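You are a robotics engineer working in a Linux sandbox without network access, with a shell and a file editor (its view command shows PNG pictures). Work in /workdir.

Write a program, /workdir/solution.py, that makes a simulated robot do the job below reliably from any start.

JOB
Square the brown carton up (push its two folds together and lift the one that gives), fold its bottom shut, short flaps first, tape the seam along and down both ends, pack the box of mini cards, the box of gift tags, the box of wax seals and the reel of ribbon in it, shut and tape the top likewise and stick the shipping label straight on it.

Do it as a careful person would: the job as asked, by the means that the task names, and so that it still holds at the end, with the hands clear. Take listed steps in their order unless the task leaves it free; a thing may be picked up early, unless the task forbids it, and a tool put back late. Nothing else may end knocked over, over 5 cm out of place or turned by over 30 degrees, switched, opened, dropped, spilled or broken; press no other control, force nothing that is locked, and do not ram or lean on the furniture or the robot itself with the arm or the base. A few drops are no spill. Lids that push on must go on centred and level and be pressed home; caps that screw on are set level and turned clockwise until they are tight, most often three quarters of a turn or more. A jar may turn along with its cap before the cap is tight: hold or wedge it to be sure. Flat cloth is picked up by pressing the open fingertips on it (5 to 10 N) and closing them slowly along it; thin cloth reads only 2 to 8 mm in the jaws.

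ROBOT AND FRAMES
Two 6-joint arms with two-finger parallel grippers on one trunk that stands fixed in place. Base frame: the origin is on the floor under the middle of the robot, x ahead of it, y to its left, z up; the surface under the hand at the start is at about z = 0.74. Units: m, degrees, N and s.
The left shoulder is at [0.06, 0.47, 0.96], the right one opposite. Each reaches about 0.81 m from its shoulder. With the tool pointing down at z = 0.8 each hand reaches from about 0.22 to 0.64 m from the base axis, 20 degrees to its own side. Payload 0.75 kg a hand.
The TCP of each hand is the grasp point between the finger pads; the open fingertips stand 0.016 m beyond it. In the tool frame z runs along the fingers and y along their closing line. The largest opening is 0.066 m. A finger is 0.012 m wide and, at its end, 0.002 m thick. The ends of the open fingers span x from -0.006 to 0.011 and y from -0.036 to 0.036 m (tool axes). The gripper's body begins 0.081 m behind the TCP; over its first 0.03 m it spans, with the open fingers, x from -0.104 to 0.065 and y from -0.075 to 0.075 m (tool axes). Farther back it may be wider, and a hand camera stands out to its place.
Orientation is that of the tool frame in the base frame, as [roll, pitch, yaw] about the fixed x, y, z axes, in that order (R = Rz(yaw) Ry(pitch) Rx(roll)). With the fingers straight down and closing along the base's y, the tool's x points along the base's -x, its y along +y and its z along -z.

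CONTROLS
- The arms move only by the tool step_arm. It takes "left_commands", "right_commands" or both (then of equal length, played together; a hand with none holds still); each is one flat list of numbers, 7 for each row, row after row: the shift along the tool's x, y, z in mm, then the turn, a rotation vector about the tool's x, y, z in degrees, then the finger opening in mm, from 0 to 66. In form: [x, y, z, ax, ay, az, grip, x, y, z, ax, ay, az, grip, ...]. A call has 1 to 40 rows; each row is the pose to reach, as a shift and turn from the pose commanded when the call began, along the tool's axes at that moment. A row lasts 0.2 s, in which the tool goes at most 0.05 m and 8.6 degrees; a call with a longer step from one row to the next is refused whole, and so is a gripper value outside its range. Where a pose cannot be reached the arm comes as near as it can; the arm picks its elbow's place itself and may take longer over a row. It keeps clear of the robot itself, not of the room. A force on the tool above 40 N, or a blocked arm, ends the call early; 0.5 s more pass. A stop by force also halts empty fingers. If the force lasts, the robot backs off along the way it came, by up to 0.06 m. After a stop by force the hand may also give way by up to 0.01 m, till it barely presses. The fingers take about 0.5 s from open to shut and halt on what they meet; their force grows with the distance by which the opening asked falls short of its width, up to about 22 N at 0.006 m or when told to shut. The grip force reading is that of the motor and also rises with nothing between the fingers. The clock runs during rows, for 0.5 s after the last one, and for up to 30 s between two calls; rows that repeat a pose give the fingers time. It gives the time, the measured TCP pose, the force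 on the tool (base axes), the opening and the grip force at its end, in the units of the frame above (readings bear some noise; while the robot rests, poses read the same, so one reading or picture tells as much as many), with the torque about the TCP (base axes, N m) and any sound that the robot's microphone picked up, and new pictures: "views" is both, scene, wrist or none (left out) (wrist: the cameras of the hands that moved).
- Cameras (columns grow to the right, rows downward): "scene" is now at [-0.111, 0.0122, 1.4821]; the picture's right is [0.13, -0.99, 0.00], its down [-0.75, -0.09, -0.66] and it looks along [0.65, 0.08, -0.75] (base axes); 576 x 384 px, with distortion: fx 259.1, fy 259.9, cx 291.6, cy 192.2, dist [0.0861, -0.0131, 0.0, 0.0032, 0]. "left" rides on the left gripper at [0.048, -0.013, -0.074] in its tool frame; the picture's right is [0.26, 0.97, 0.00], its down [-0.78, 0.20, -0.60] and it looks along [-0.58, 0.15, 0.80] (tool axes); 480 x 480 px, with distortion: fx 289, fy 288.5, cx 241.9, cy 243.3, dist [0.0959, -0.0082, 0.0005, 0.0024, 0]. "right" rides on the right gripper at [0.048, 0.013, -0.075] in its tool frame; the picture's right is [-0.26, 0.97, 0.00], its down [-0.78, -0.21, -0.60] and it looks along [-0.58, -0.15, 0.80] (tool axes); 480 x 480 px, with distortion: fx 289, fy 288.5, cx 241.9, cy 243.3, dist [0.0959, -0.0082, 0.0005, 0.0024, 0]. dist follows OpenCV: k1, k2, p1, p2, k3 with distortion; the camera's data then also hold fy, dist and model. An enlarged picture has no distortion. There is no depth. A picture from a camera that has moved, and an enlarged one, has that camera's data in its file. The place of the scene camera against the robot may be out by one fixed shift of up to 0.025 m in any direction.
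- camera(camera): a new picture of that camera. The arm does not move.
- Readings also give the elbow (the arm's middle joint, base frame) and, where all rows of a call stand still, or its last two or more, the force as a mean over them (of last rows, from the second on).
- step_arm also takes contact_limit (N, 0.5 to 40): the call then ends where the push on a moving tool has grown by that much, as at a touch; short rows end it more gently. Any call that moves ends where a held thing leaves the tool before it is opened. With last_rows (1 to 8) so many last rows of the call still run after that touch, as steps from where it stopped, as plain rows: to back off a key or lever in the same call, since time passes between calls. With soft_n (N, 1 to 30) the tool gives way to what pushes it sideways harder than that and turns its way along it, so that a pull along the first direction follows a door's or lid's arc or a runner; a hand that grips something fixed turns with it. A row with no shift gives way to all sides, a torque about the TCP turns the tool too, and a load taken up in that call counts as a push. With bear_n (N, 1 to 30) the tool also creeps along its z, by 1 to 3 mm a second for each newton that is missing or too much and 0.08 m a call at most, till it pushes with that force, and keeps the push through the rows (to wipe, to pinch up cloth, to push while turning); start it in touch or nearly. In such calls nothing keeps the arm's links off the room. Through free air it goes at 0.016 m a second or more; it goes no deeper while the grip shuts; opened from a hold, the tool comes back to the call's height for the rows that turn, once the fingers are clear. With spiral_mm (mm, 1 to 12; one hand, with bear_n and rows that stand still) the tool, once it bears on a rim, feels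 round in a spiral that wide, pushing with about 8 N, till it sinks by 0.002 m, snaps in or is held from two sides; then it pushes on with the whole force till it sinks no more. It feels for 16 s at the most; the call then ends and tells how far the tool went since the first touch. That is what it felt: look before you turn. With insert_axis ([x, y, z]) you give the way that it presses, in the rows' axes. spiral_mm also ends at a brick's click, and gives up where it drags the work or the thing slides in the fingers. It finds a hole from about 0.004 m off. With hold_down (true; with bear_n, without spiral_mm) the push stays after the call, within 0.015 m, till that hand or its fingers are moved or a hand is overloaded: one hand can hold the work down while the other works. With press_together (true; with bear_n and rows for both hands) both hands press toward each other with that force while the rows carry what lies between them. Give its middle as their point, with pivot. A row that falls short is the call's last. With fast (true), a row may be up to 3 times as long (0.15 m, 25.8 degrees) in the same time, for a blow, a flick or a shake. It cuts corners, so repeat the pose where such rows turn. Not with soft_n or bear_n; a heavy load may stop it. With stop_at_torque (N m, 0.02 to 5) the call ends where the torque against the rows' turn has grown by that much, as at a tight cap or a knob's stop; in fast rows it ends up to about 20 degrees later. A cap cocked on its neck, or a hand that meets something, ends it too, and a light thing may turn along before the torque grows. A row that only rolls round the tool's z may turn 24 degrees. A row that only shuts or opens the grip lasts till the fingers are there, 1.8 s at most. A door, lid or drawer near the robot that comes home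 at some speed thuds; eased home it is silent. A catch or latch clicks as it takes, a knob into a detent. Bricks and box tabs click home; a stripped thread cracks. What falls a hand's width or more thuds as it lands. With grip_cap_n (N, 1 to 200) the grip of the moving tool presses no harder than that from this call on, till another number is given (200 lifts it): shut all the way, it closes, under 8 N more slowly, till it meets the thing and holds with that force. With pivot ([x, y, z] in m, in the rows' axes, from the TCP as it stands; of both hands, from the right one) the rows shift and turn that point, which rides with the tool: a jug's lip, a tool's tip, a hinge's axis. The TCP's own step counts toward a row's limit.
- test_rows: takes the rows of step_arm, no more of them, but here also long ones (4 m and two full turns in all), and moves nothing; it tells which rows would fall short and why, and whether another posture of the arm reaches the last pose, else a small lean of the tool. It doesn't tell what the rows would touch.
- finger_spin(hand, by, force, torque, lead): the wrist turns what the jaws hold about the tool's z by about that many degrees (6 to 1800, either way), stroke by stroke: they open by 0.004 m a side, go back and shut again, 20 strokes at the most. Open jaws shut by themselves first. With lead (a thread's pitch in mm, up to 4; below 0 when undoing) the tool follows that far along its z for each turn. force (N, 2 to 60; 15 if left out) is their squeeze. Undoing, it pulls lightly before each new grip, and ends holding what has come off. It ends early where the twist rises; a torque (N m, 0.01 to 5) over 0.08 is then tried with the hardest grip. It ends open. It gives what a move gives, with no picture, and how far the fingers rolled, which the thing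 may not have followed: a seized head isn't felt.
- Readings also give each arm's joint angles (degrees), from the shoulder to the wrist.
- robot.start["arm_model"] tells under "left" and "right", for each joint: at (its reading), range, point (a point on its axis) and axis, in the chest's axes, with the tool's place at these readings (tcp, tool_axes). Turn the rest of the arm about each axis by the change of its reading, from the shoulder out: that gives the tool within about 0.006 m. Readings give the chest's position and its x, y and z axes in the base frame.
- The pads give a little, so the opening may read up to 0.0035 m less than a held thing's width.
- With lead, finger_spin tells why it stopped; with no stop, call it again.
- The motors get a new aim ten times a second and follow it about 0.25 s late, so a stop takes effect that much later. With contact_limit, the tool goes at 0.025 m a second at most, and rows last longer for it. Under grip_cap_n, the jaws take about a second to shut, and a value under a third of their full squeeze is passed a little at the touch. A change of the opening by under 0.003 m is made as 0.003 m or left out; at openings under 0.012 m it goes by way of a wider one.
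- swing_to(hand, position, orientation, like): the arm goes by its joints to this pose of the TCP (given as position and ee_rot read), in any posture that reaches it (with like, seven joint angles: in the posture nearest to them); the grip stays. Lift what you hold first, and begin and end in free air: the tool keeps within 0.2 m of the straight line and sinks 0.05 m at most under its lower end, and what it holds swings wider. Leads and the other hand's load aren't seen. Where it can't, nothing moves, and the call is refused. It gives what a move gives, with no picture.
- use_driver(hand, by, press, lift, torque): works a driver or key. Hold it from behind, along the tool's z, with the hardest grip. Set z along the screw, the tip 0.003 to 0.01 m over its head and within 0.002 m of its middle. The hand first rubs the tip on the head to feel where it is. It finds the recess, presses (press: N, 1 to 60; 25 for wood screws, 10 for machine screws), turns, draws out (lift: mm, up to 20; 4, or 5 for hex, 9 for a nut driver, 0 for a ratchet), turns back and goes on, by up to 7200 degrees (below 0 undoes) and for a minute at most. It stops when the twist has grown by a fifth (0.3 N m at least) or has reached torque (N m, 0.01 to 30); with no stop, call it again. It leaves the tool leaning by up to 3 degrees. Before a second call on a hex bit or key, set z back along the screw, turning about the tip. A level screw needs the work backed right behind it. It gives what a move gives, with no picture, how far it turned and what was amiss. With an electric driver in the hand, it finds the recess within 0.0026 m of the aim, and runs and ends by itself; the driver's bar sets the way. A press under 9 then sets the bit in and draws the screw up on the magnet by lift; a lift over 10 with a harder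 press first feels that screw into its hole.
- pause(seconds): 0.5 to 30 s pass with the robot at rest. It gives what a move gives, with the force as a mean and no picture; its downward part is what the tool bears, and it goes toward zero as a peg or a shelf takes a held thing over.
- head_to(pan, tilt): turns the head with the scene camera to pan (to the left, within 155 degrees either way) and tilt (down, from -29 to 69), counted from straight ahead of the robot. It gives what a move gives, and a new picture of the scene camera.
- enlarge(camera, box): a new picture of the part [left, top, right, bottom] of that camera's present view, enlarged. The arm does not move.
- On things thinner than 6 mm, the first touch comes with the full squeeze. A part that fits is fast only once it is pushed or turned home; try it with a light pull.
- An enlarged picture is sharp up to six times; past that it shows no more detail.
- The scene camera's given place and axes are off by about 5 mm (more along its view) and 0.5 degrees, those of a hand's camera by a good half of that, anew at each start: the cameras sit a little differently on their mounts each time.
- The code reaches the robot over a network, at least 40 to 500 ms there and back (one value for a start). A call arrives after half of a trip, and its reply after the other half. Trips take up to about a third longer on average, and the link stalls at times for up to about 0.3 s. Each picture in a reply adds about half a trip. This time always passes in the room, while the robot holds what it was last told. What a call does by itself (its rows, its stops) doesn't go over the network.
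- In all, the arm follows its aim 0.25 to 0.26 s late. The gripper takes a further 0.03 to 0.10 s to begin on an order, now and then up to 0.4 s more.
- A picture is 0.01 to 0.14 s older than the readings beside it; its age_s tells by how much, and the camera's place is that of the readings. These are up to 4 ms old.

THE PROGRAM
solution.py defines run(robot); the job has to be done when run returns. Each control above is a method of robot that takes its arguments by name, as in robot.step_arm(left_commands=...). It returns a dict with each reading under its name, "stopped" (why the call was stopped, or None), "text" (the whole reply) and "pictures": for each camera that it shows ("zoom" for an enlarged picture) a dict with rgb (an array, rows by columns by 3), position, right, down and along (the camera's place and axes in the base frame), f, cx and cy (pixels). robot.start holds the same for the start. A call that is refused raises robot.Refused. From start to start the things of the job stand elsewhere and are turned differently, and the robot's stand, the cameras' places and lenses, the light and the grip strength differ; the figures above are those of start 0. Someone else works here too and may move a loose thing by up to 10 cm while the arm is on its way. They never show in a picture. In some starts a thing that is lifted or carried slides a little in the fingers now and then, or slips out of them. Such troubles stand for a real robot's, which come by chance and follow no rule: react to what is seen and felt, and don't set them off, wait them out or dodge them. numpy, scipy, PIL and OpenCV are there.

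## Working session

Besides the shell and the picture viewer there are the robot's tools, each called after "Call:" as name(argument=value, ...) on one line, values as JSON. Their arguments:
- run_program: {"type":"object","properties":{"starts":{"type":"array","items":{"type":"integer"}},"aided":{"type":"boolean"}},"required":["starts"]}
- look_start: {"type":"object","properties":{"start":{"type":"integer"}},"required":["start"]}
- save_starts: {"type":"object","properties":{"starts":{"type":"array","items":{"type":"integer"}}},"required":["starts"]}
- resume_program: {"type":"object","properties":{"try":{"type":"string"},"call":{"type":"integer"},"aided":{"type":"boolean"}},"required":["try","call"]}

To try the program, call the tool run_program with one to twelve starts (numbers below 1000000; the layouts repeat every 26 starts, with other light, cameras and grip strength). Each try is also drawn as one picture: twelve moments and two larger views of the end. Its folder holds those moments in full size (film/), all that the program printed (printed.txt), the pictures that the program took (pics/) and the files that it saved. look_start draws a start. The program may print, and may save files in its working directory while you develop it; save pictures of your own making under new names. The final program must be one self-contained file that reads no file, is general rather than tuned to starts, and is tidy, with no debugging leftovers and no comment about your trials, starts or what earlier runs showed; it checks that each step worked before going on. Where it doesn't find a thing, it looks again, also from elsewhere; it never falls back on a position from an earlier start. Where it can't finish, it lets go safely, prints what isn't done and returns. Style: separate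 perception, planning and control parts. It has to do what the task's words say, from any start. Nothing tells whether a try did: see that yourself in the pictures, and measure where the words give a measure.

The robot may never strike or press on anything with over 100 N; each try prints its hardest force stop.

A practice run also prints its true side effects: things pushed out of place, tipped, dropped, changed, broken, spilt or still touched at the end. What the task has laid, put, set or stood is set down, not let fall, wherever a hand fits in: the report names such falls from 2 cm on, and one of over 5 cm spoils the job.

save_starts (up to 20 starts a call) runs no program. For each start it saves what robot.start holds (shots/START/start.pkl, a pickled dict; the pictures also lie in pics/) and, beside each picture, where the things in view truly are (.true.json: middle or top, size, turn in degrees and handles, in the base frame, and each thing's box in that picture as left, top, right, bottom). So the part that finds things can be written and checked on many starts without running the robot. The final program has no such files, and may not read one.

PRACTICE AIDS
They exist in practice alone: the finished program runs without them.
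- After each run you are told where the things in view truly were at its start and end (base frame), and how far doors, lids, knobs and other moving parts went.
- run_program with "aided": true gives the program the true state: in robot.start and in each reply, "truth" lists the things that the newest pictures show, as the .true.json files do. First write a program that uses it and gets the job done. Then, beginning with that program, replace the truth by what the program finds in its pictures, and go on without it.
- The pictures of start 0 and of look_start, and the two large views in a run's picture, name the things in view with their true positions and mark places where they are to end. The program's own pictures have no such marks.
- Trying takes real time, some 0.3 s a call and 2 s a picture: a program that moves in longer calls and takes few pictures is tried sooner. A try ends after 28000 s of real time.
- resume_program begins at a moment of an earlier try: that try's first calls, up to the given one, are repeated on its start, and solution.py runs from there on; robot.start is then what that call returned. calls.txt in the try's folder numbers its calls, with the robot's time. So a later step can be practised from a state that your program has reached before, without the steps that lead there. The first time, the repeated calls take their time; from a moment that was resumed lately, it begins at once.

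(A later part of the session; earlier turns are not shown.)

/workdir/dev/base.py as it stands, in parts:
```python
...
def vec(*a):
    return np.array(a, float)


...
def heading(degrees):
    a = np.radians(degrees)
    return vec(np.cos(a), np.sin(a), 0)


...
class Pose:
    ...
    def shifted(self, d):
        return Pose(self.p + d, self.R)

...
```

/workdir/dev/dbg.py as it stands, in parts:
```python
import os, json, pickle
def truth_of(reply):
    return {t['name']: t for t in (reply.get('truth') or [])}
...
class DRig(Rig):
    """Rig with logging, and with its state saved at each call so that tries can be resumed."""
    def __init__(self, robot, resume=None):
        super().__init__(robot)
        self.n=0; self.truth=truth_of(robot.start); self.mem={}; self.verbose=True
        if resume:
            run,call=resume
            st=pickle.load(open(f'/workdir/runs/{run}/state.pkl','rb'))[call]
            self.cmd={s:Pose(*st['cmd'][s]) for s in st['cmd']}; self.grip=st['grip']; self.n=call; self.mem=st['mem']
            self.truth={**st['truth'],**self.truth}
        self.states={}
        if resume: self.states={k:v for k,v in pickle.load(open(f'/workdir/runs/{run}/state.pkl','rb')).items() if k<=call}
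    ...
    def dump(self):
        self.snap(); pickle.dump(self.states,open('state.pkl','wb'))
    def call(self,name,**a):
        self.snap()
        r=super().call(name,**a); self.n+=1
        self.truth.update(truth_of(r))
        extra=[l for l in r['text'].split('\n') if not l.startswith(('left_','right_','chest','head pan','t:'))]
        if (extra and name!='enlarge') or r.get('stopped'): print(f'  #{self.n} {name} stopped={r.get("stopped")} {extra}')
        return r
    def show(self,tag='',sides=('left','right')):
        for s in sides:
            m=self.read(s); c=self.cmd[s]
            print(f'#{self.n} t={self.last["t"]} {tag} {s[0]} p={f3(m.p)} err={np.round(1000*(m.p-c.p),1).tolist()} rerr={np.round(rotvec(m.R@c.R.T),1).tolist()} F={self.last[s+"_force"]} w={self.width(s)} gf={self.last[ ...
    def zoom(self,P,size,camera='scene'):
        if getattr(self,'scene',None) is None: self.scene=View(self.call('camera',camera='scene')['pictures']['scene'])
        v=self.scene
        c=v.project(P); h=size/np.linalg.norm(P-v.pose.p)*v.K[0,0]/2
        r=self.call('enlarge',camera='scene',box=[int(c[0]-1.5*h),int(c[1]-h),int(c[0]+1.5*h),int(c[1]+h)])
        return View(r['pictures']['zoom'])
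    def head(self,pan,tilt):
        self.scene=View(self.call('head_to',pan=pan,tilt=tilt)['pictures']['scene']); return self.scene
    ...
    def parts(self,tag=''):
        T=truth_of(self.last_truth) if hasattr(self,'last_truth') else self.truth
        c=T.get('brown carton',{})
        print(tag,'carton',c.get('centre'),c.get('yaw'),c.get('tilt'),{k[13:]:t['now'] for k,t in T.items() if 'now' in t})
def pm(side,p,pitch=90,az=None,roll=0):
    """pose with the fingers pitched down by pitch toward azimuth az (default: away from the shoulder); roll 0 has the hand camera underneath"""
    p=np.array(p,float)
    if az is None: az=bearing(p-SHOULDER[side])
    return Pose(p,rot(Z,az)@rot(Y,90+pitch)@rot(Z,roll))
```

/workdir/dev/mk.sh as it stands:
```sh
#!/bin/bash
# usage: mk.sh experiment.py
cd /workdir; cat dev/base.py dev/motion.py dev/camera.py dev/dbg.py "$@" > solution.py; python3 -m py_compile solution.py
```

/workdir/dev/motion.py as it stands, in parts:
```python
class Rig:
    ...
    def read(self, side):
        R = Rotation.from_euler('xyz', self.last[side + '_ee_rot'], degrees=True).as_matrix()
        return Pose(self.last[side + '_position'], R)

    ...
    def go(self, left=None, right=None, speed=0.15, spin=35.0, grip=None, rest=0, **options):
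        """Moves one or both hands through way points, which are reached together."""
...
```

Call:
run_program(starts=[0], aided=true)

```text
start 0: the program ran to its end; ended at 35 s after 23 calls; force stops 0; side effects: none; picture: runs/004_start0/film.png
truly, at the start (base frame, m): brown carton middle [0.319, -0.035, 0.741], turned -62.0 degrees; box of mini cards middle [0.415, 0.158, 0.757], turned 94.0 degrees; brown carton inside top [0.279, -0.056, 0.813], turned -62.0 degrees; box of gift tags middle [0.316, 0.251, 0.754], turned 62.0 degrees; box of wax seals middle [0.575, 0.158, 0.755], turned -81.0 degrees; reel of ribbon middle [0.528, -0.03, 0.754], turned -16.0 degrees; shipping label middle [0.63, -0.294, 0.815], turned -82.0 degrees; brown carton back wall middle [0.383, -0.159, 0.75], turned to 178.0 degrees (shut 90.0, open 0.0); brown carton back bottom flap middle [0.308, -0.199, 0.75], turned to 0.0 degrees (shut 90.0, open 0.0); brown carton left wall middle [0.305, -0.008, 0.747], turned to 2.0 degrees (shut 90.0, open 0.0); brown carton front bottom flap middle [0.243, -0.075, 0.741], turned to 0.0 degrees (shut 90.0, open 0.0); brown carton back top flap middle [0.459, -0.12, 0.75], turned to 0.0 degrees (shut 90.0, open 0.0); brown carton left bottom flap middle [0.232, -0.047, 0.747], turned to 0.0 degrees (shut 90.0, open 0.0); brown carton front top flap middle [0.394, 0.004, 0.741], turned to 0.0 degrees (shut 90.0, open 0.0); brown carton left top flap middle [0.377, 0.03, 0.747], turned to 0.0 degrees (shut 90.0, open 0.0)
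truly, at the end (base frame, m): brown carton middle [0.319, -0.035, 0.741], turned -62.0 degrees; box of mini cards middle [0.415, 0.158, 0.757], turned 94.0 degrees; brown carton inside top [0.279, -0.056, 0.813], turned -62.0 degrees; box of gift tags middle [0.316, 0.251, 0.754], turned 62.0 degrees; box of wax seals middle [0.575, 0.158, 0.755], turned -81.0 degrees; reel of ribbon middle [0.528, -0.03, 0.754], turned -16.0 degrees; shipping label middle [0.63, -0.294, 0.815], turned -82.0 degrees; brown carton left bottom flap middle [0.232, -0.047, 0.747], turned to 0.0 degrees (shut 90.0, open 0.0); brown carton left wall middle [0.305, -0.008, 0.747], turned to 2.0 degrees (shut 90.0, open 0.0); brown carton front bottom flap middle [0.243, -0.075, 0.741], turned to 0.0 degrees (shut 90.0, open 0.0); brown carton left top flap middle [0.377, 0.03, 0.747], turned to 0.0 degrees (shut 90.0, open 0.0); brown carton front top flap middle [0.394, 0.004, 0.741], turned to 0.0 degrees (shut 90.0, open 0.0); brown carton back bottom flap middle [0.308, -0.199, 0.75], turned to 0.0 degrees (shut 90.0, open 0.0); brown carton back wall middle [0.383, -0.159, 0.75], turned to 178.0 degrees (shut 90.0, open 0.0); brown carton back top flap middle [0.459, -0.12, 0.75], turned to 0.0 degrees (shut 90.0, open 0.0); pack of tissue paper middle [0.485, 0.4, 0.748], turned 2.0 degrees
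truly, parts that move: brown carton back wall turns from 90 (shut) to 0 (open) degrees: 178 at the start, 178 to 178 on the way, 178 at the end; brown carton back bottom flap turns from 90 (shut) to 0 (open) degrees: 0 at the start, 0 to 0 on the way, 0 at the end; brown carton left wall turns from 90 (shut) to 0 (open) degrees: 2 at the start, 2 to 2 on the way, 2 at the end; brown carton front bottom flap turns from 90 (shut) to 0 (open) degrees: 0 at the start, 0 to 0 on the way, 0 at the end; brown carton back top flap turns from 90 (shut) to 0 (open) degrees: 0 at the start, 0 to 0 on the way, 0 at the end; brown carton left bottom flap turns from 90 (shut) to 0 (open) degrees: 0 at the start, 0 to 0 on the way, 0 at the end; brown carton front top flap turns from 90 (shut) to 0 (open) degrees: 0 at the start, 0 to 0 on the way, 0 at the end; brown carton left top flap turns from 90 (shut) to 0 (open) degrees: 0 at the start, 0 to 0 on the way, 0 at the end
 err=[1.8, -2.2, -5.3] rerr=[0.3, 1.5, -0.1] F=[10.3, -3.3, 4.5] w=0.0659 gf=0.0 q=[12, -20, 113, 0, 88, 12]
#1 t=1.9  r p=[0.3335, -0.1173, 1.0398] err=[0.0, 0.0, -0.1] rerr=[0.0, 0.0, 0.0] F=[2.7, 2.9, 2.9] w=0.0659 gf=0.1 q=[52, 18, 70, 0, 93, 52]
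[ 4.77453777e-01  6.84419690e+00  1.11209438e+02 -6.62549973e-17
  6.19463651e+01  4.77453777e-01]
#2 t=3.9 gun r p=[0.4177, -0.465, 0.8984] err=[-2.3, 2.0, -11.6] rerr=[0.2, 2.0, -0.1] F=[15.6, 0.9, -1.4] w=0.0659 gf=0.1 q=[1, 9, 111, 0, 62, 1]
  #3 camera stopped=None ['taken']
[ 3.90646989e-01  2.19726712e+01  9.28942345e+01 -5.27287230e-17
  6.51330943e+01  3.90646989e-01]
#4 t=5.7 gun r p=[0.4952, -0.4654, 0.8848] err=[-4.8, 1.6, -5.2] rerr=[0.1, 0.8, -0.0] F=[-15.5, 0.0, -1.2] w=0.0659 gf=0.1 q=[1, 22, 94, 0, 65, 0]
  #5 camera stopped=None ['taken']
[  18.37119139    6.47477547  122.44076818  -22.75264085   24.04527513
 -142.99787264]
#6 t=9.0 gun r p=[0.468, -0.3694, 0.8763] err=[-2.0, -2.4, -13.7] rerr=[-0.4, 1.9, -0.6] F=[14.5, 4.2, -4.1] w=0.0659 gf=0.1 q=[18, 8, 122, -23, 24, -142]
  #7 camera stopped=None ['taken']
[ 36.51011225  26.57196074 104.87901099 -52.77296022  51.72089653
 -68.19614685]
#8 t=11.3 gun r p=[0.4857, -0.3101, 0.8436] err=[-4.3, -3.1, -6.4] rerr=[-0.0, 1.2, 0.1] F=[-11.1, -9.0, 2.3] w=0.0659 gf=0.0 q=[36, 27, 106, -52, 51, -69]
  #9 camera stopped=None ['taken']
#15 t=23.4 h r p=[0.2998, -0.0488, 0.9985] err=[-0.2, 1.2, -1.5] rerr=[-0.3, 0.2, 0.0] F=[2.1, 2.1, 5.8] w=0.0659 gf=0.1 q=[43, 16, 126, -54, -64, 31]
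  #17 step_arm stopped=None ["right joints allow a turn about the tool's z of: [50.0, -290.0]"]
#17 t=27.2 h r p=[0.2998, -0.0499, 0.9966] err=[-0.2, 0.1, -3.4] rerr=[-0.4, -0.2, -0.0] F=[0.6, 0.5, 5.4] w=0.0659 gf=0.1 q=[43, 16, 126, -55, -65, 120]
  #19 step_arm stopped=None ["right joints allow a turn about the tool's z of: [10.0, -340.0]"]
#19 t=29.9 h r p=[0.2996, -0.05, 0.9959] err=[-0.4, 0.0, -4.1] rerr=[-0.5, -0.2, 0.1] F=[0.3, -0.1, 3.7] w=0.0 gf=15.4 q=[43, 16, 126, -55, -65, 165]
  #21 step_arm stopped=None ["right joints allow a turn about the tool's z of: [100.0, -250.0]"]
#21 t=33.7 h r p=[0.2988, -0.0502, 0.9951] err=[-1.2, -0.2, -4.9] rerr=[-0.6, 0.8, 0.3] F=[-1.5, -1.3, 2.2] w=0.0 gf=15.7 q=[43, 16, 126, -55, -65, 76]
  #23 camera stopped=None ['taken']
```

```bash
cd /workdir; d=$(ls -d runs/* | tail -1); ls $d $d/pics; cat $d/printed.txt
```

```text
runs/004_start0:
calls.txt
film
film.png
pics
printed.txt
solution.py
state.pkl

runs/004_start0/pics:
000_left.json
000_left.png
000_right.json
000_right.png
000_scene.json
000_scene.png
003_right.json
003_right.png
006_right.json
006_right.png
008_right.json
008_right.png
011_right.json
011_right.png
013_scene.json
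013_scene.png
014_zoom.json
014_zoom.png
015_zoom.json
015_zoom.png
016_scene.json
016_scene.png
018_zoom.json
018_zoom.png
021_zoom.json
021_zoom.png
023_zoom.json
023_zoom.png
026_zoom.json
026_zoom.png
027_right.json
027_right.png
/workdir/runs/004_start0
#1 t=1.9  l p=[0.3018, 0.4178, 1.0447] err=[1.8, -2.2, -5.3] rerr=[0.3, 1.5, -0.1] F=[10.3, -3.3, 4.5] w=0.0659 gf=0.0 q=[12, -20, 113, 0, 88, 12]
#1 t=1.9  r p=[0.3335, -0.1173, 1.0398] err=[0.0, 0.0, -0.1] rerr=[0.0, 0.0, 0.0] F=[2.7, 2.9, 2.9] w=0.0659 gf=0.1 q=[52, 18, 70, 0, 93, 52]
[ 4.77453777e-01  6.84419690e+00  1.11209438e+02 -6.62549973e-17
  6.19463651e+01  4.77453777e-01]
#2 t=3.9 gun r p=[0.4177, -0.465, 0.8984] err=[-2.3, 2.0, -11.6] rerr=[0.2, 2.0, -0.1] F=[15.6, 0.9, -1.4] w=0.0659 gf=0.1 q=[1, 9, 111, 0, 62, 1]
  #3 camera stopped=None ['taken']
[ 3.90646989e-01  2.19726712e+01  9.28942345e+01 -5.27287230e-17
  6.51330943e+01  3.90646989e-01]
#4 t=5.7 gun r p=[0.4952, -0.4654, 0.8848] err=[-4.8, 1.6, -5.2] rerr=[0.1, 0.8, -0.0] F=[-15.5, 0.0, -1.2] w=0.0659 gf=0.1 q=[1, 22, 94, 0, 65, 0]
  #5 camera stopped=None ['taken']
[  18.37119139    6.47477547  122.44076818  -22.75264085   24.04527513
 -142.99787264]
#6 t=9.0 gun r p=[0.468, -0.3694, 0.8763] err=[-2.0, -2.4, -13.7] rerr=[-0.4, 1.9, -0.6] F=[14.5, 4.2, -4.1] w=0.0659 gf=0.1 q=[18, 8, 122, -23, 24, -142]
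  #7 camera stopped=None ['taken']
[ 36.51011225  26.57196074 104.87901099 -52.77296022  51.72089653
 -68.19614685]
#8 t=11.3 gun r p=[0.4857, -0.3101, 0.8436] err=[-4.3, -3.1, -6.4] rerr=[-0.0, 1.2, 0.1] F=[-11.1, -9.0, 2.3] w=0.0659 gf=0.0 q=[36, 27, 106, -52, 51, -69]
  #9 camera stopped=None ['taken']
#15 t=23.4 h r p=[0.2998, -0.0488, 0.9985] err=[-0.2, 1.2, -1.5] rerr=[-0.3, 0.2, 0.0] F=[2.1, 2.1, 5.8] w=0.0659 gf=0.1 q=[43, 16, 126, -54, -64, 31]
  #17 step_arm stopped=None ["right joints allow a turn about the tool's z of: [50.0, -290.0]"]
#17 t=27.2 h r p=[0.2998, -0.0499, 0.9966] err=[-0.2, 0.1, -3.4] rerr=[-0.4, -0.2, -0.0] F=[0.6, 0.5, 5.4] w=0.0659 gf=0.1 q=[43, 16, 126, -55, -65, 120]
  #19 step_arm stopped=None ["right joints allow a turn about the tool's z of: [10.0, -340.0]"]
#19 t=29.9 h r p=[0.2996, -0.05, 0.9959] err=[-0.4, 0.0, -4.1] rerr=[-0.5, -0.2, 0.1] F=[0.3, -0.1, 3.7] w=0.0 gf=15.4 q=[43, 16, 126, -55, -65, 165]
  #21 step_arm stopped=None ["right joints allow a turn about the tool's z of: [100.0, -250.0]"]
#21 t=33.7 h r p=[0.2988, -0.0502, 0.9951] err=[-1.2, -0.2, -4.9] rerr=[-0.6, 0.8, 0.3] F=[-1.5, -1.3, 2.2] w=0.0 gf=15.7 q=[43, 16, 126, -55, -65, 76]
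  #23 camera stopped=None ['taken']
```

```bash
cd /workdir; cat runs/004_start0/calls.txt | tr '\n' ';'; cat > dev/mm.py <<'E'
#!/usr/bin/env python3
"""mm.py cols scale run item... : montage of pictures of a run (items: call numbers or globs)"""
import sys,glob,os
sys.path.insert(0,'/workdir/dev')
from PIL import Image, ImageDraw
cols=int(sys.argv[1]); sc=float(sys.argv[2]); run=sys.argv[3]
d=sorted(glob.glob('/workdir/runs/*'))[-1] if run=='-' else glob.glob(f'/workdir/runs/{int(run):03d}_*')[0]
ps=[]
allp=sorted(glob.glob(d+'/pics/*.png'))
for it in sys.argv[4:]:
    if it.isdigit(): ps+=sorted(glob.glob(f'{d}/pics/{int(it):03d}_*.png'))
    elif it[0]=='L': ps+=allp[-int(it[1:]):]
    elif '-' in it and it.replace('-','').isdigit():
        a,b=map(int,it.split('-')); ps+=[p for p in allp if a<=int(os.path.basename(p).split('_')[0])<=b]
    else: ps+=sorted(glob.glob(f'{d}/{it}'))
ims=[Image.open(p).convert('RGB') for p in ps]
h=int(384*sc); w=int(576*sc)
if all(i.width==i.height for i in ims): w=h=int(480*sc)
ims=[i.resize((min(w,int(i.width*h/i.height)),min(h,int(i.height*w/i.width))),Image.LANCZOS) for i in ims]
M=Image.new('RGB',(w*cols,h*((len(ims)+cols-1)//cols)))
for k,i in enumerate(ims):
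    M.paste(i,((k%cols)*w,(k//cols)*h)); ImageDraw.Draw(M).text(((k%cols)*w+3,(k//cols)*h+3),os.path.basename(ps[k]),fill=(255,0,0))
M.save('/workdir/out/m.png'); print(d,len(ims),M.size)
E
chmod +x dev/mm.py; dev/mm.py 2 1.5 4 3 6 8 11; cp out/m.png out/m1.png;  dev/mm.py 2 1.4 4 14 15 18 21 23 26
```

```text
1 1.9 s swing_to;2 3.9 s swing_to;3 4.2 s camera;4 5.7 s swing_to;5 6.0 s camera;6 9.0 s swing_to;7 9.3 s camera;8 11.3 s swing_to;9 11.7 s camera;10 14.4 s swing_to;11 16.2 s head_to;12 16.7 s enlarge;13 17.1 s enlarge;14 19.0 s head_to;15 23.4 s swing_to;16 23.7 s enlarge;17 27.2 s step_arm;18 27.5 s enlarge;19 29.9 s step_arm;20 30.2 s enlarge;21 33.7 s step_arm;22 34.1 s enlarge;23 34.5 s camera;/workdir/runs/004_start0 4 (1440, 1440)
/workdir/runs/004_start0 6 (1612, 1611)
```

View /workdir/out/m1.png

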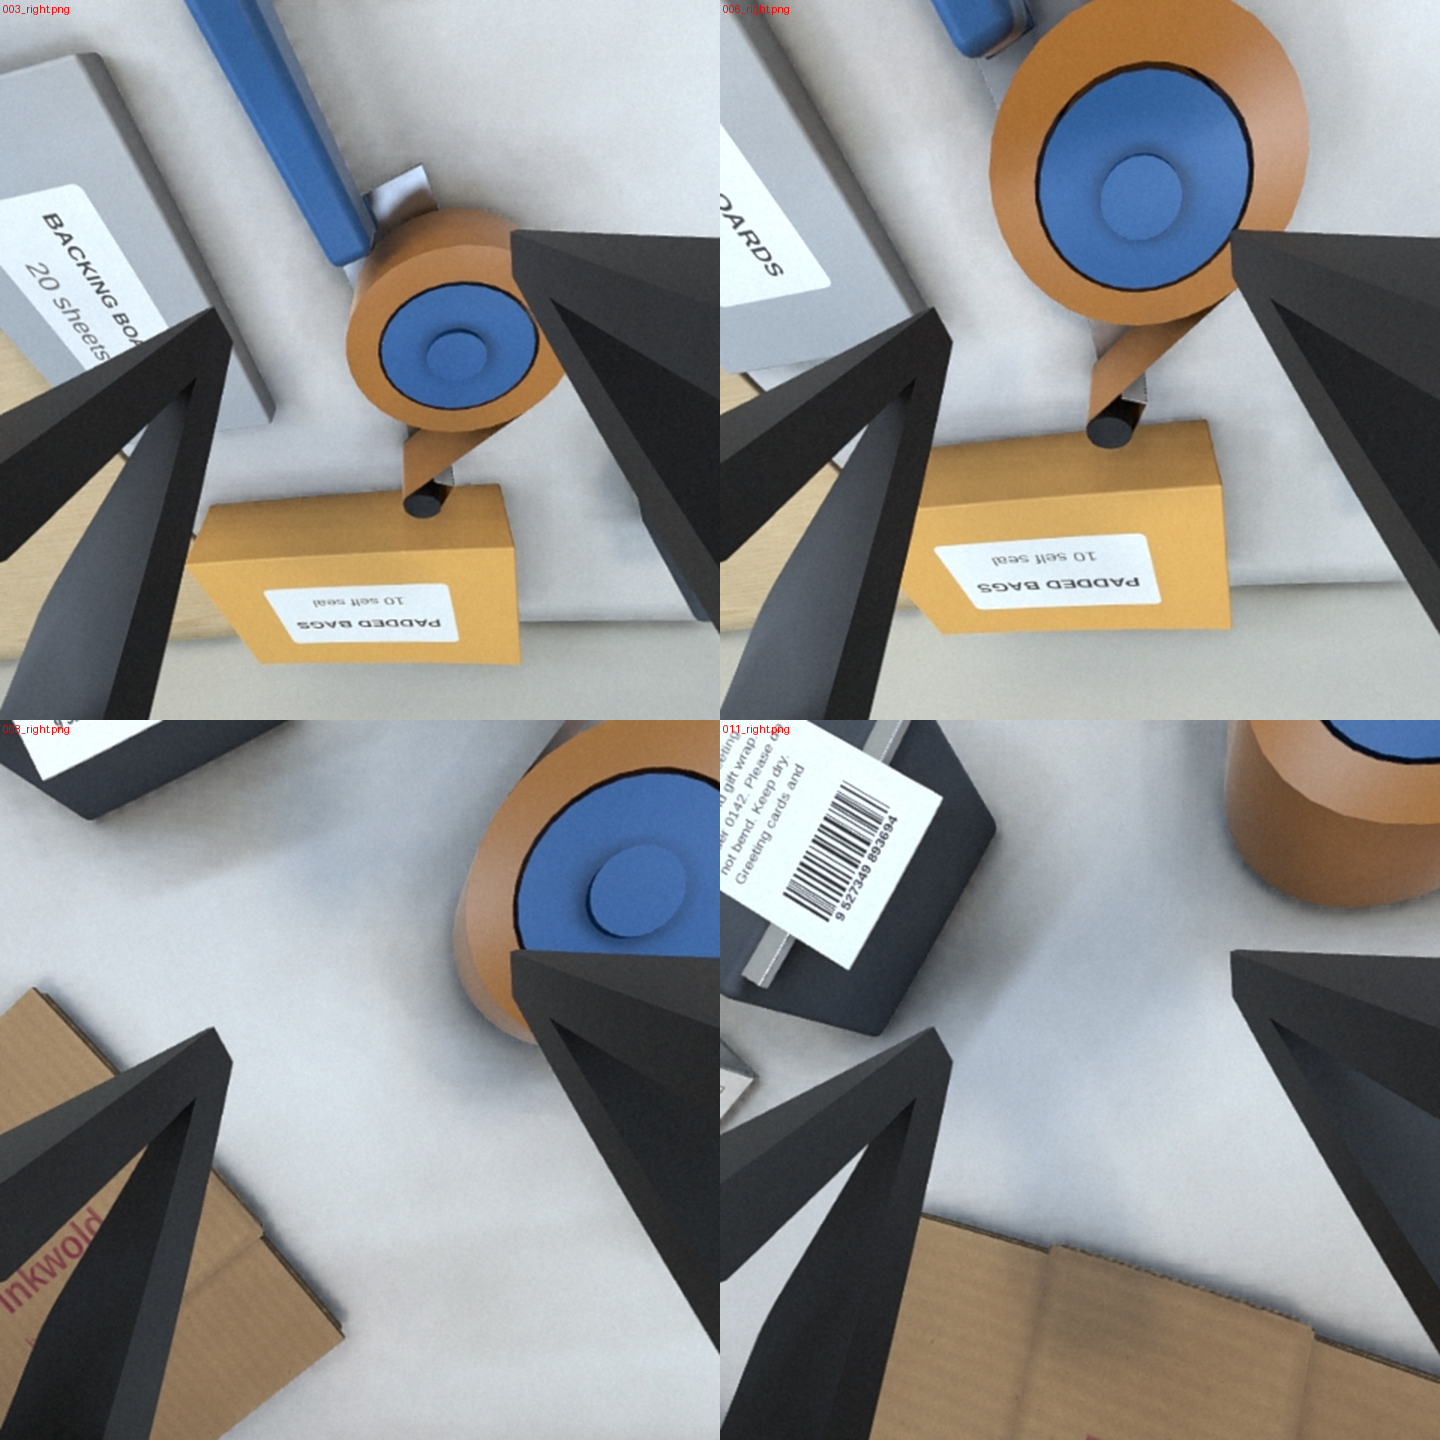

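View /workdir/out/m.png

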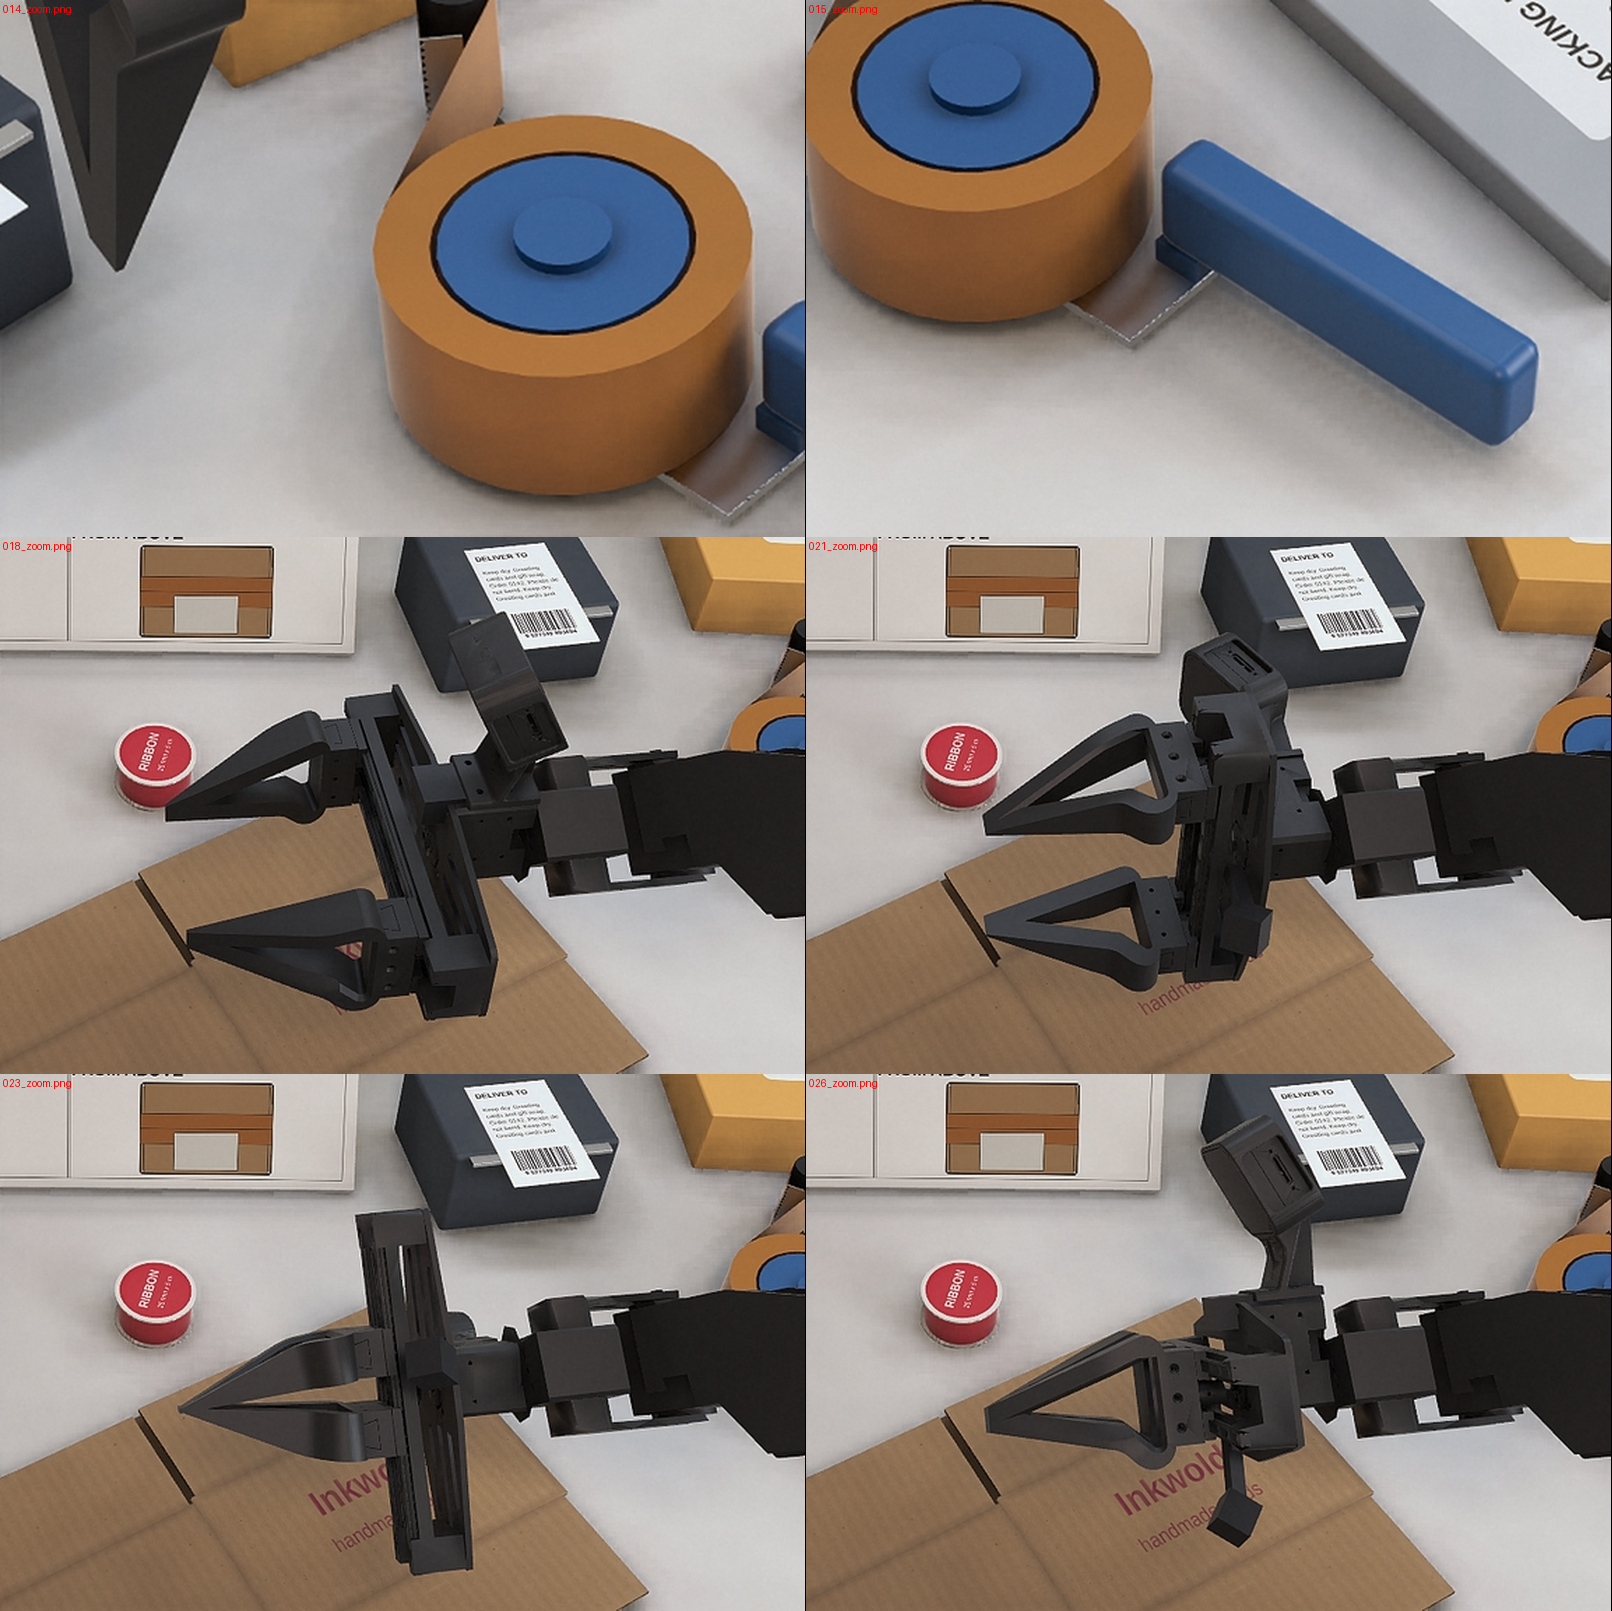

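```bash
cd /workdir; python3 - <<'E'
s=open('dev/dbg.py').read()
s=s.replace("import os, json, pickle\n","""import os, json, pickle, builtins, warnings, time, traceback
warnings.filterwarnings('ignore')
np.set_printoptions(precision=4,suppress=True,linewidth=200)
def print(*a,**k):
    with open('log.txt','a') as f: builtins.print(*a,file=f)
""")
s=s.replace("if (extra and name!='enlarge') or r.get('stopped')","extra=[l for l in extra if l!='taken' and 'joints allow' not in l]\n        self.trace.append(dict(n=self.n,name=name,args=a,reply={k:v for k,v in r.items() if k!='pictures'},wall=time.time()))\n        for c,p in (r.get('pictures') or {}).items():\n            cv2.imwrite(f'pic/{self.n:03d}_{c}.png',p['rgb'][...,::-1]); self.trace[-1].setdefault('pics',{})[c]={k:v for k,v in p.items() if k!='rgb'}\n        if r.get('truth'): self.last_truth=r\n        if (extra and name!='enlarge') or r.get('stopped')")
s=s.replace("self.n=0; self.truth","os.makedirs('pic',exist_ok=True); self.trace=[]; self.n=0; self.truth")
s=s.replace("pickle.dump(self.states,open('state.pkl','wb'))","pickle.dump(self.states,open('state.pkl','wb')); pickle.dump(self.trace,open('trace.pkl','wb'))\n        if self.trace: print('wall',round(self.trace[-1]['wall']-self.trace[0]['wall']),'s, sim',self.last['t'])")
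s+='''
def experiment(fn,resume=None):
    def run(robot):
        g=DRig(robot,resume)
        try: fn(g)
        except Exception: print(traceback.format_exc())
        finally: g.dump()
    return run
'''
open('dev/dbg.py','w').write(s)
s=open('dev/mm.py').read().replace("/pics/","/pic/"); open('dev/mm.py','w').write(s)
E
cat > dev/lg.sh <<'E'
#!/bin/bash
d=$(ls -d /workdir/runs/* | tail -1); [ -n "$1" ] && d=$(ls -d /workdir/runs/$(printf %03d $1)_*); echo $d; cat $d/log.txt
E
chmod +x dev/lg.sh
cat > exp/e2.py <<'E'
def tipat(side,p,pitch,az,roll=0,tip=vec(0.0025,0,0.016)):
    P=pm(side,p,pitch,az,roll); return P.shifted(-P.R@tip)
def main(g):
    c=g.truth['brown carton']; yaw=c['yaw']; ex=heading(yaw); C=vec(*c['centre'][:2],0.74)
    Lf=C-0.1*ex; H=C+0.1*ex; Rf=C+0.24*ex
    print(Lf,Rf)
    g.head(0,48)
    lp=lambda d,z: tipat('left',Lf-d*ex+z*Z,65,yaw)
    rp=lambda p: tipat('right',p,65,yaw+180)
    g.go(left=lp(0.025,0.12),right=rp(Rf+0.025*ex+0.12*Z),grip=50); g.show('above')
    g.go(left=lp(0.025,0.03),right=rp(Rf+0.025*ex+0.03*Z),speed=0.1); g.show('low')
    g.zoom(Lf+0.03*Z,0.14); g.zoom(Rf+0.03*Z,0.14)
    for z in (0.02,0.01,0.005,0.0,-0.005):
        g.go(left=lp(0.025,z),right=rp(Rf+0.025*ex+z*Z),speed=0.05); g.show(f'z{z}')
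    g.go(left=lp(0.025,0.004),right=rp(Rf+0.025*ex+0.004*Z),speed=0.05); g.show('z')
    g.zoom(Lf+0.03*Z,0.14); g.zoom(Rf+0.03*Z,0.14)
    for d in (0.01,0.0,-0.005,-0.01):
        g.go(left=lp(d,0.004),right=rp(Rf+d*ex+0.004*Z),speed=0.03); g.show(f'd{d}'); 
    g.zoom(C+0.07*ex,0.3); g.parts()
    for a in (10,20,40,60,80,95):
        g.go(right=rp(H+0.13*(np.cos(np.radians(a))*ex+np.sin(np.radians(a))*Z)+0.004*Z),speed=0.05); g.show(f'a{a}')
        g.zoom(C+0.07*ex+0.04*Z,0.33); g.parts()
run=experiment(main)
E
dev/mk.sh exp/e2.py
```

```text
(no output)
```

Call:
run_program(starts=[5], aided=true)

```text
start 5: the program ran to its end; ended at 34 s after 30 calls; force stops 0; side effects: order right is still touched; order back is still touched; order left is still touched; picture: runs/005_start5/film.png
truly, at the start (base frame, m): brown carton middle [0.365, -0.058, 0.741], turned -94.0 degrees; box of mini cards middle [0.387, 0.144, 0.757], turned -2.0 degrees; brown carton inside top [0.32, -0.055, 0.813], turned -94.0 degrees; box of gift tags middle [0.351, 0.258, 0.754], turned 112.0 degrees; box of wax seals middle [0.589, 0.007, 0.755], turned -1.0 degrees; reel of ribbon middle [0.567, 0.216, 0.754], turned 12.0 degrees; shipping label middle [0.636, -0.347, 0.815], turned -68.0 degrees; brown carton left wall middle [0.367, -0.028, 0.747], turned to 2.0 degrees (shut 90.0, open 0.0); brown carton left bottom flap middle [0.285, -0.023, 0.747], turned to 0.0 degrees (shut 90.0, open 0.0); brown carton back wall middle [0.356, -0.197, 0.75], turned to 178.0 degrees (shut 90.0, open 0.0); brown carton back bottom flap middle [0.271, -0.192, 0.75], turned to 0.0 degrees (shut 90.0, open 0.0); brown carton front bottom flap middle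 [0.28, -0.052, 0.741], turned to 0.0 degrees (shut 90.0, open 0.0); brown carton left top flap middle [0.449, -0.033, 0.747], turned to 0.0 degrees (shut 90.0, open 0.0); brown carton back top flap middle [0.441, -0.203, 0.75], turned to 0.0 degrees (shut 90.0, open 0.0); brown carton front top flap middle [0.45, -0.063, 0.741], turned to 0.0 degrees (shut 90.0, open 0.0); blue tape gun middle [0.411, -0.404, 0.769], turned 1.0 degrees
truly, at the end (base frame, m): brown carton middle [0.371, -0.066, 0.741], turned -96.0 degrees; box of mini cards middle [0.387, 0.144, 0.757], turned -2.0 degrees; box of gift tags middle [0.351, 0.258, 0.754], turned 112.0 degrees; box of wax seals middle [0.589, 0.007, 0.755], turned -1.0 degrees; reel of ribbon middle [0.567, 0.216, 0.754], turned 12.0 degrees; shipping label middle [0.636, -0.347, 0.815], turned -68.0 degrees; brown carton left wall middle [0.383, 0.039, 0.813], turned to 93.2 degrees (shut 90.0, open 0.0); brown carton right wall middle [0.36, -0.163, 0.813], turned to 93.2 degrees (shut 90.0, open 0.0); brown carton left bottom flap middle [0.301, 0.048, 0.813], turned to 1.0 degrees (shut 90.0, open 0.0); brown carton left top flap middle [0.464, 0.03, 0.813], turned to 0.0 degrees (shut 90.0, open 0.0); brown carton back wall middle [0.372, -0.058, 0.884], turned to 86.8 degrees (shut 90.0, open 0.0); brown carton right top flap middle [0.441, -0.172, 0.813], turned to -0.0 degrees (shut 90.0, open 0.0); brown carton right bottom flap middle [0.278, -0.154, 0.813], turned to -0.0 degrees (shut 90.0, open 0.0); brown carton back top flap middle [0.457, -0.067, 0.884], turned to 0.0 degrees (shut 90.0, open 0.0); brown carton back bottom flap middle [0.287, -0.048, 0.884], turned to -0.0 degrees (shut 90.0, open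 0.0); brown carton front bottom flap middle [0.286, -0.056, 0.742], turned to 0.1 degrees (shut 90.0, open 0.0)
truly, parts that move: brown carton left wall turns from 90 (shut) to 0 (open) degrees: 2 at the start, 2 to 93.2 on the way, 93.2 at the end; brown carton left bottom flap turns from 90 (shut) to 0 (open) degrees: 0 at the start, 0 to 1 on the way, 1 at the end; brown carton back wall turns from 90 (shut) to 0 (open) degrees: 178 at the start, 86.8 to 178 on the way, 86.8 at the end; brown carton back bottom flap turns from 90 (shut) to 0 (open) degrees: 0 at the start, 0 to 0 on the way, -0 at the end; brown carton front bottom flap turns from 90 (shut) to 0 (open) degrees: 0 at the start, 0 to 0.1 on the way, 0.1 at the end; brown carton left top flap turns from 90 (shut) to 0 (open) degrees: 0 at the start, 0 to 0 on the way, 0 at the end; brown carton back top flap turns from 90 (shut) to 0 (open) degrees: 0 at the start, 0 to 0 on the way, 0 at the end; brown carton front top flap turns from 90 (shut) to 0 (open) degrees: 0 at the start, 0 to 0.2 on the way, 0.2 at the end
```

```bash
cd /workdir; dev/lg.sh; dev/mm.py 3 1 - L11
```

```text
/workdir/runs/005_start5
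[0.372  0.0418 0.74  ] [ 0.3483 -0.2974  0.74  ]
#2 t=5.2 above l p=[0.3722, 0.0726, 0.879] err=[-1.8, 1.4, 3.4] rerr=[0.2, -0.1, 0.1] F=[-11.7, 10.1, 0.4] w=0.0499 gf=0.1 q=[45, 26, 93, 26, 47, -64]
#2 t=5.2 above r p=[0.3486, -0.3249, 0.882] err=[2.4, 1.9, 6.4] rerr=[0.5, -1.0, -0.2] F=[3.1, 1.8, 4.5] w=0.0499 gf=0.0 q=[12, 0, 131, 35, 46, -98]
#3 t=7.0 low l p=[0.3755, 0.0685, 0.7957] err=[1.5, -2.7, 10.1] rerr=[-0.5, -0.5, -0.2] F=[3.3, -3.5, 5.1] w=0.0499 gf=0.1 q=[45, 35, 95, 33, 36, -74]
#3 t=7.0 low r p=[0.3504, -0.324, 0.7912] err=[4.2, 2.8, 5.6] rerr=[0.9, -0.8, 0.2] F=[4.8, 0.6, 5.7] w=0.0499 gf=0.0 q=[12, 16, 134, 52, 32, -119]
#6 t=9.3 z0.02 l p=[0.3743, 0.0692, 0.783] err=[0.3, -2.0, 7.4] rerr=[-0.3, -0.2, -0.1] F=[-2.5, 3.3, 5.2] w=0.0499 gf=0.0 q=[45, 37, 96, 34, 36, -75]
#6 t=9.3 z0.02 r p=[0.349, -0.3235, 0.7808] err=[2.8, 3.3, 5.2] rerr=[0.9, -0.6, 0.1] F=[3.0, 0.0, 6.6] w=0.0499 gf=0.1 q=[12, 18, 134, 54, 31, -122]
#7 t=10.5 z0.01 l p=[0.3746, 0.0692, 0.772] err=[0.6, -2.0, 6.4] rerr=[-0.3, -0.2, -0.2] F=[-2.2, 3.2, 5.7] w=0.0499 gf=0.0 q=[45, 38, 96, 35, 34, -77]
#7 t=10.5 z0.01 r p=[0.3481, -0.3237, 0.7702] err=[1.9, 3.1, 4.6] rerr=[0.8, -0.4, 0.1] F=[-1.8, -0.1, 5.8] w=0.0499 gf=0.0 q=[12, 20, 135, 57, 30, -126]
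#8 t=11.5 z0.005 l p=[0.3742, 0.0696, 0.767] err=[0.2, -1.6, 6.4] rerr=[-0.2, -0.1, -0.1] F=[-4.8, 5.2, 5.3] w=0.0499 gf=0.0 q=[45, 39, 95, 35, 34, -77]
#8 t=11.5 z0.005 r p=[0.3477, -0.3237, 0.7652] err=[1.5, 3.1, 4.6] rerr=[0.8, -0.3, 0.2] F=[-1.3, -1.0, 5.9] w=0.0499 gf=0.1 q=[12, 21, 135, 58, 29, -127]
#9 t=12.5 z0.0 l p=[0.3743, 0.0694, 0.7652] err=[0.3, -1.8, 9.6] rerr=[-0.4, -0.2, -0.3] F=[-6.2, 7.7, 11.0] w=0.0505 gf=0.9 q=[45, 39, 95, 36, 34, -78]
#9 t=12.5 z0.0 r p=[0.3477, -0.3241, 0.7602] err=[1.5, 2.7, 4.6] rerr=[0.8, -0.3, -0.0] F=[-1.6, -2.3, 6.1] w=0.0499 gf=0.0 q=[12, 22, 135, 60, 29, -129]
#10 t=13.5 z-0.005 l p=[0.3748, 0.0691, 0.7651] err=[0.8, -2.1, 14.5] rerr=[-0.5, -0.2, -0.4] F=[-5.8, 10.7, 17.6] w=0.0508 gf=3.0 q=[44, 39, 95, 36, 34, -78]
#10 t=13.5 z-0.005 r p=[0.3482, -0.3239, 0.7591] err=[2.0, 2.9, 8.5] rerr=[0.9, -0.7, 0.2] F=[-5.7, -6.8, 17.9] w=0.0508 gf=2.7 q=[12, 22, 135, 61, 29, -130]
#11 t=14.6 z l p=[0.3747, 0.0694, 0.7651] err=[0.7, -1.8, 5.5] rerr=[-0.4, 0.1, 0.3] F=[-6.7, 8.6, 8.5] w=0.0505 gf=1.7 q=[44, 39, 95, 36, 34, -77]
#11 t=14.6 z r p=[0.3466, -0.3248, 0.7586] err=[0.4, 2.0, -1.0] rerr=[0.5, 0.1, -0.4] F=[4.5, 2.2, -5.2] w=0.0502 gf=0.6 q=[12, 22, 135, 59, 29, -128]
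#14 t=17.0 d0.01 l p=[0.3752, 0.0576, 0.7656] err=[2.2, 1.4, 6.0] rerr=[-0.2, -0.4, 0.0] F=[-11.0, 12.6, 6.5] w=0.0499 gf=0.3 q=[46, 40, 93, 34, 34, -75]
#14 t=17.0 d0.01 r p=[0.3417, -0.3111, 0.7597] err=[-5.5, 0.8, 0.1] rerr=[0.5, 0.7, 0.1] F=[-6.2, -2.4, 0.6] w=0.0499 gf=0.1 q=[15, 22, 134, 59, 28, -125]
#15 t=18.2 d0.0 l p=[0.3782, 0.0509, 0.7663] err=[5.9, 4.7, 6.7] rerr=[-0.1, -0.4, 0.7] F=[-11.2, 18.0, 8.3] w=0.0496 gf=0.1 q=[46, 41, 91, 33, 35, -72]
#15 t=18.2 d0.0 r p=[0.3454, -0.3053, 0.7604] err=[-2.5, -3.4, 0.8] rerr=[0.2, 0.5, -0.8] F=[-9.2, -12.5, 4.0] w=0.0499 gf=0.0 q=[16, 22, 134, 59, 28, -123]
#16 t=19.3 d-0.005 l p=[0.3793, 0.0503, 0.7663] err=[7.4, 9.0, 6.7] rerr=[0.3, -0.2, 0.6] F=[-13.6, 26.2, 12.5] w=0.0493 gf=0.0 q=[46, 41, 90, 32, 35, -71]
#16 t=19.3 d-0.005 r p=[0.3473, -0.3051, 0.7604] err=[-1.0, -8.2, 0.8] rerr=[-0.1, 0.2, -1.2] F=[-11.2, -19.6, 7.4] w=0.0499 gf=0.0 q=[16, 22, 134, 59, 27, -123]
#17 t=20.4 d-0.01 l p=[0.3809, 0.0497, 0.7662] err=[9.3, 13.4, 6.6] rerr=[0.7, -0.3, 0.3] F=[-16.0, 33.2, 15.7] w=0.049 gf=0.0 q=[46, 41, 90, 31, 36, -71]
#17 t=20.4 d-0.01 r p=[0.3487, -0.3051, 0.7603] err=[0.1, -13.2, 0.7] rerr=[-0.4, 0.3, -1.7] F=[-12.0, -25.4, 6.6] w=0.0499 gf=0.0 q=[16, 22, 133, 58, 27, -121]
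 carton [0.367, -0.057, 0.741] -95.0 0 {'left wall': 2.0, 'back wall': 178.0, 'left top flap': 0.0, 'left bottom flap': 0.0, 'right bottom flap': -0.0, 'front top flap': 0.1, 'back top flap': 0.0, 'front bottom flap': 0.0}
#19 t=22.3 a10 l p=[0.3817, 0.0494, 0.7663] err=[10.1, 13.1, 6.7] rerr=[0.8, -0.3, 0.4] F=[-13.4, 29.9, 15.4] w=0.0493 gf=0.1 q=[46, 42, 90, 31, 36, -70]
#19 t=22.3 a10 r p=[0.3445, -0.3043, 0.7706] err=[-4.3, -14.3, -11.5] rerr=[-1.1, 1.8, -1.9] F=[-5.2, -20.4, -9.8] w=0.0499 gf=0.0 q=[17, 20, 133, 52, 29, -114]
 carton [0.368, -0.057, 0.744] -95.0 2 {'left wall': 2.0, 'back wall': 178.0, 'right bottom flap': -0.0, 'left top flap': 0.0, 'left bottom flap': 0.0, 'back bottom flap': 0.0, 'front top flap': 0.1, 'front bottom flap': 0.0}
#21 t=24.2 a20 l p=[0.3824, 0.0496, 0.7662] err=[10.8, 13.3, 6.6] rerr=[0.8, -0.4, 0.5] F=[-11.5, 28.8, 15.3] w=0.0493 gf=0.1 q=[46, 42, 89, 30, 36, -70]
#21 t=24.2 a20 r p=[0.3469, -0.3027, 0.7909] err=[-2.3, -18.6, -13.1] rerr=[-1.3, 1.7, -2.0] F=[-5.7, -26.1, -10.5] w=0.0499 gf=0.0 q=[17, 16, 132, 46, 31, -107]
 carton [0.369, -0.057, 0.75] -95.0 5 {'left wall': 2.1, 'back wall': 178.0, 'left top flap': 0.0, 'left bottom flap': 0.0, 'right bottom flap': -0.0, 'front top flap': 0.1, 'front bottom flap': 0.0, 'back bottom flap': 0.0}
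#23 t=26.5 a40 l p=[0.3842, 0.0507, 0.7667] err=[12.6, 14.4, 7.1] rerr=[0.8, -0.3, 0.8] F=[-9.5, 29.7, 18.6] w=0.0493 gf=0.1 q=[46, 42, 89, 30, 36, -70]
#23 t=26.5 a40 r p=[0.3538, -0.278, 0.8393] err=[3.0, -16.4, -3.8] rerr=[-0.7, 0.8, -2.2] F=[-9.1, -26.2, 5.1] w=0.0496 gf=0.1 q=[21, 10, 129, 38, 37, -93]
 carton [0.37, -0.058, 0.741] -95.0 0 {'left wall': 37.0, 'left top flap': 0.0, 'left bottom flap': -0.0, 'back wall': 143.1, 'right bottom flap': -0.0, 'front top flap': 0.2, 'back top flap': 0.0, 'back bottom flap': -0.0, 'front bottom flap': 0.1}
#25 t=28.9 a60 l p=[0.3858, 0.0512, 0.7671] err=[14.2, 14.9, 7.5] rerr=[0.8, -0.1, 1.4] F=[-6.4, 26.5, 18.3] w=0.049 gf=0.0 q=[46, 42, 89, 30, 36, -70]
#25 t=28.9 a60 r p=[0.3604, -0.2357, 0.8787] err=[7.2, -8.6, 6.6] rerr=[0.6, -0.9, -1.7] F=[-4.7, -17.6, 12.8] w=0.0499 gf=0.1 q=[27, 7, 123, 34, 40, -82]
 carton [0.37, -0.058, 0.741] -95.0 0 {'left wall': 60.8, 'right wall': 60.7, 'left top flap': 0.0, 'left bottom flap': -0.0, 'back wall': 119.3, 'right top flap': -0.0, 'right bottom flap': -0.0, 'back top flap': 0.0, 'front top flap': 0.2}
#27 t=31.2 a80 l p=[0.3824, 0.0467, 0.7658] err=[10.8, 10.4, 6.2] rerr=[0.3, -0.0, 1.3] F=[-5.4, 21.8, 12.4] w=0.0499 gf=0.1 q=[46, 42, 89, 31, 36, -70]
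#27 t=31.2 a80 r p=[0.3618, -0.1922, 0.8966] err=[5.7, -7.4, 9.0] rerr=[0.8, -0.4, -2.2] F=[-10.5, -19.2, 10.4] w=0.0502 gf=0.4 q=[33, 8, 116, 30, 42, -71]
 carton [0.37, -0.065, 0.741] -96.0 0 {'left wall': 82.5, 'right wall': 82.5, 'left bottom flap': -0.0, 'left top flap': 0.0, 'back wall': 97.5, 'right top flap': -0.0, 'right bottom flap': -0.0, 'back top flap': 0.0, 'front bottom flap': 0.1}
#29 t=33.3 a95 l p=[0.3862, 0.0482, 0.7668] err=[14.6, 11.9, 7.2] rerr=[0.1, -0.2, 1.7] F=[-3.6, 24.0, 9.5] w=0.0499 gf=0.1 q=[46, 42, 89, 31, 36, -70]
#29 t=33.3 a95 r p=[0.365, -0.1668, 0.8979] err=[6.5, -15.9, 8.8] rerr=[-0.0, -0.2, -2.3] F=[-16.8, -32.9, 14.2] w=0.0505 gf=1.9 q=[37, 11, 112, 27, 42, -65]
 carton [0.371, -0.066, 0.741] -96.0 0 {'left wall': 93.2, 'right wall': 93.2, 'left bottom flap': 1.0, 'left top flap': 0.0, 'back wall': 86.8, 'right top flap': -0.0, 'right bottom flap': -0.0, 'back top flap': 0.0, 'front bottom flap': 0.1}
wall 54 s, sim 33.3
/workdir/runs/005_start5 11 (1728, 1536)
```

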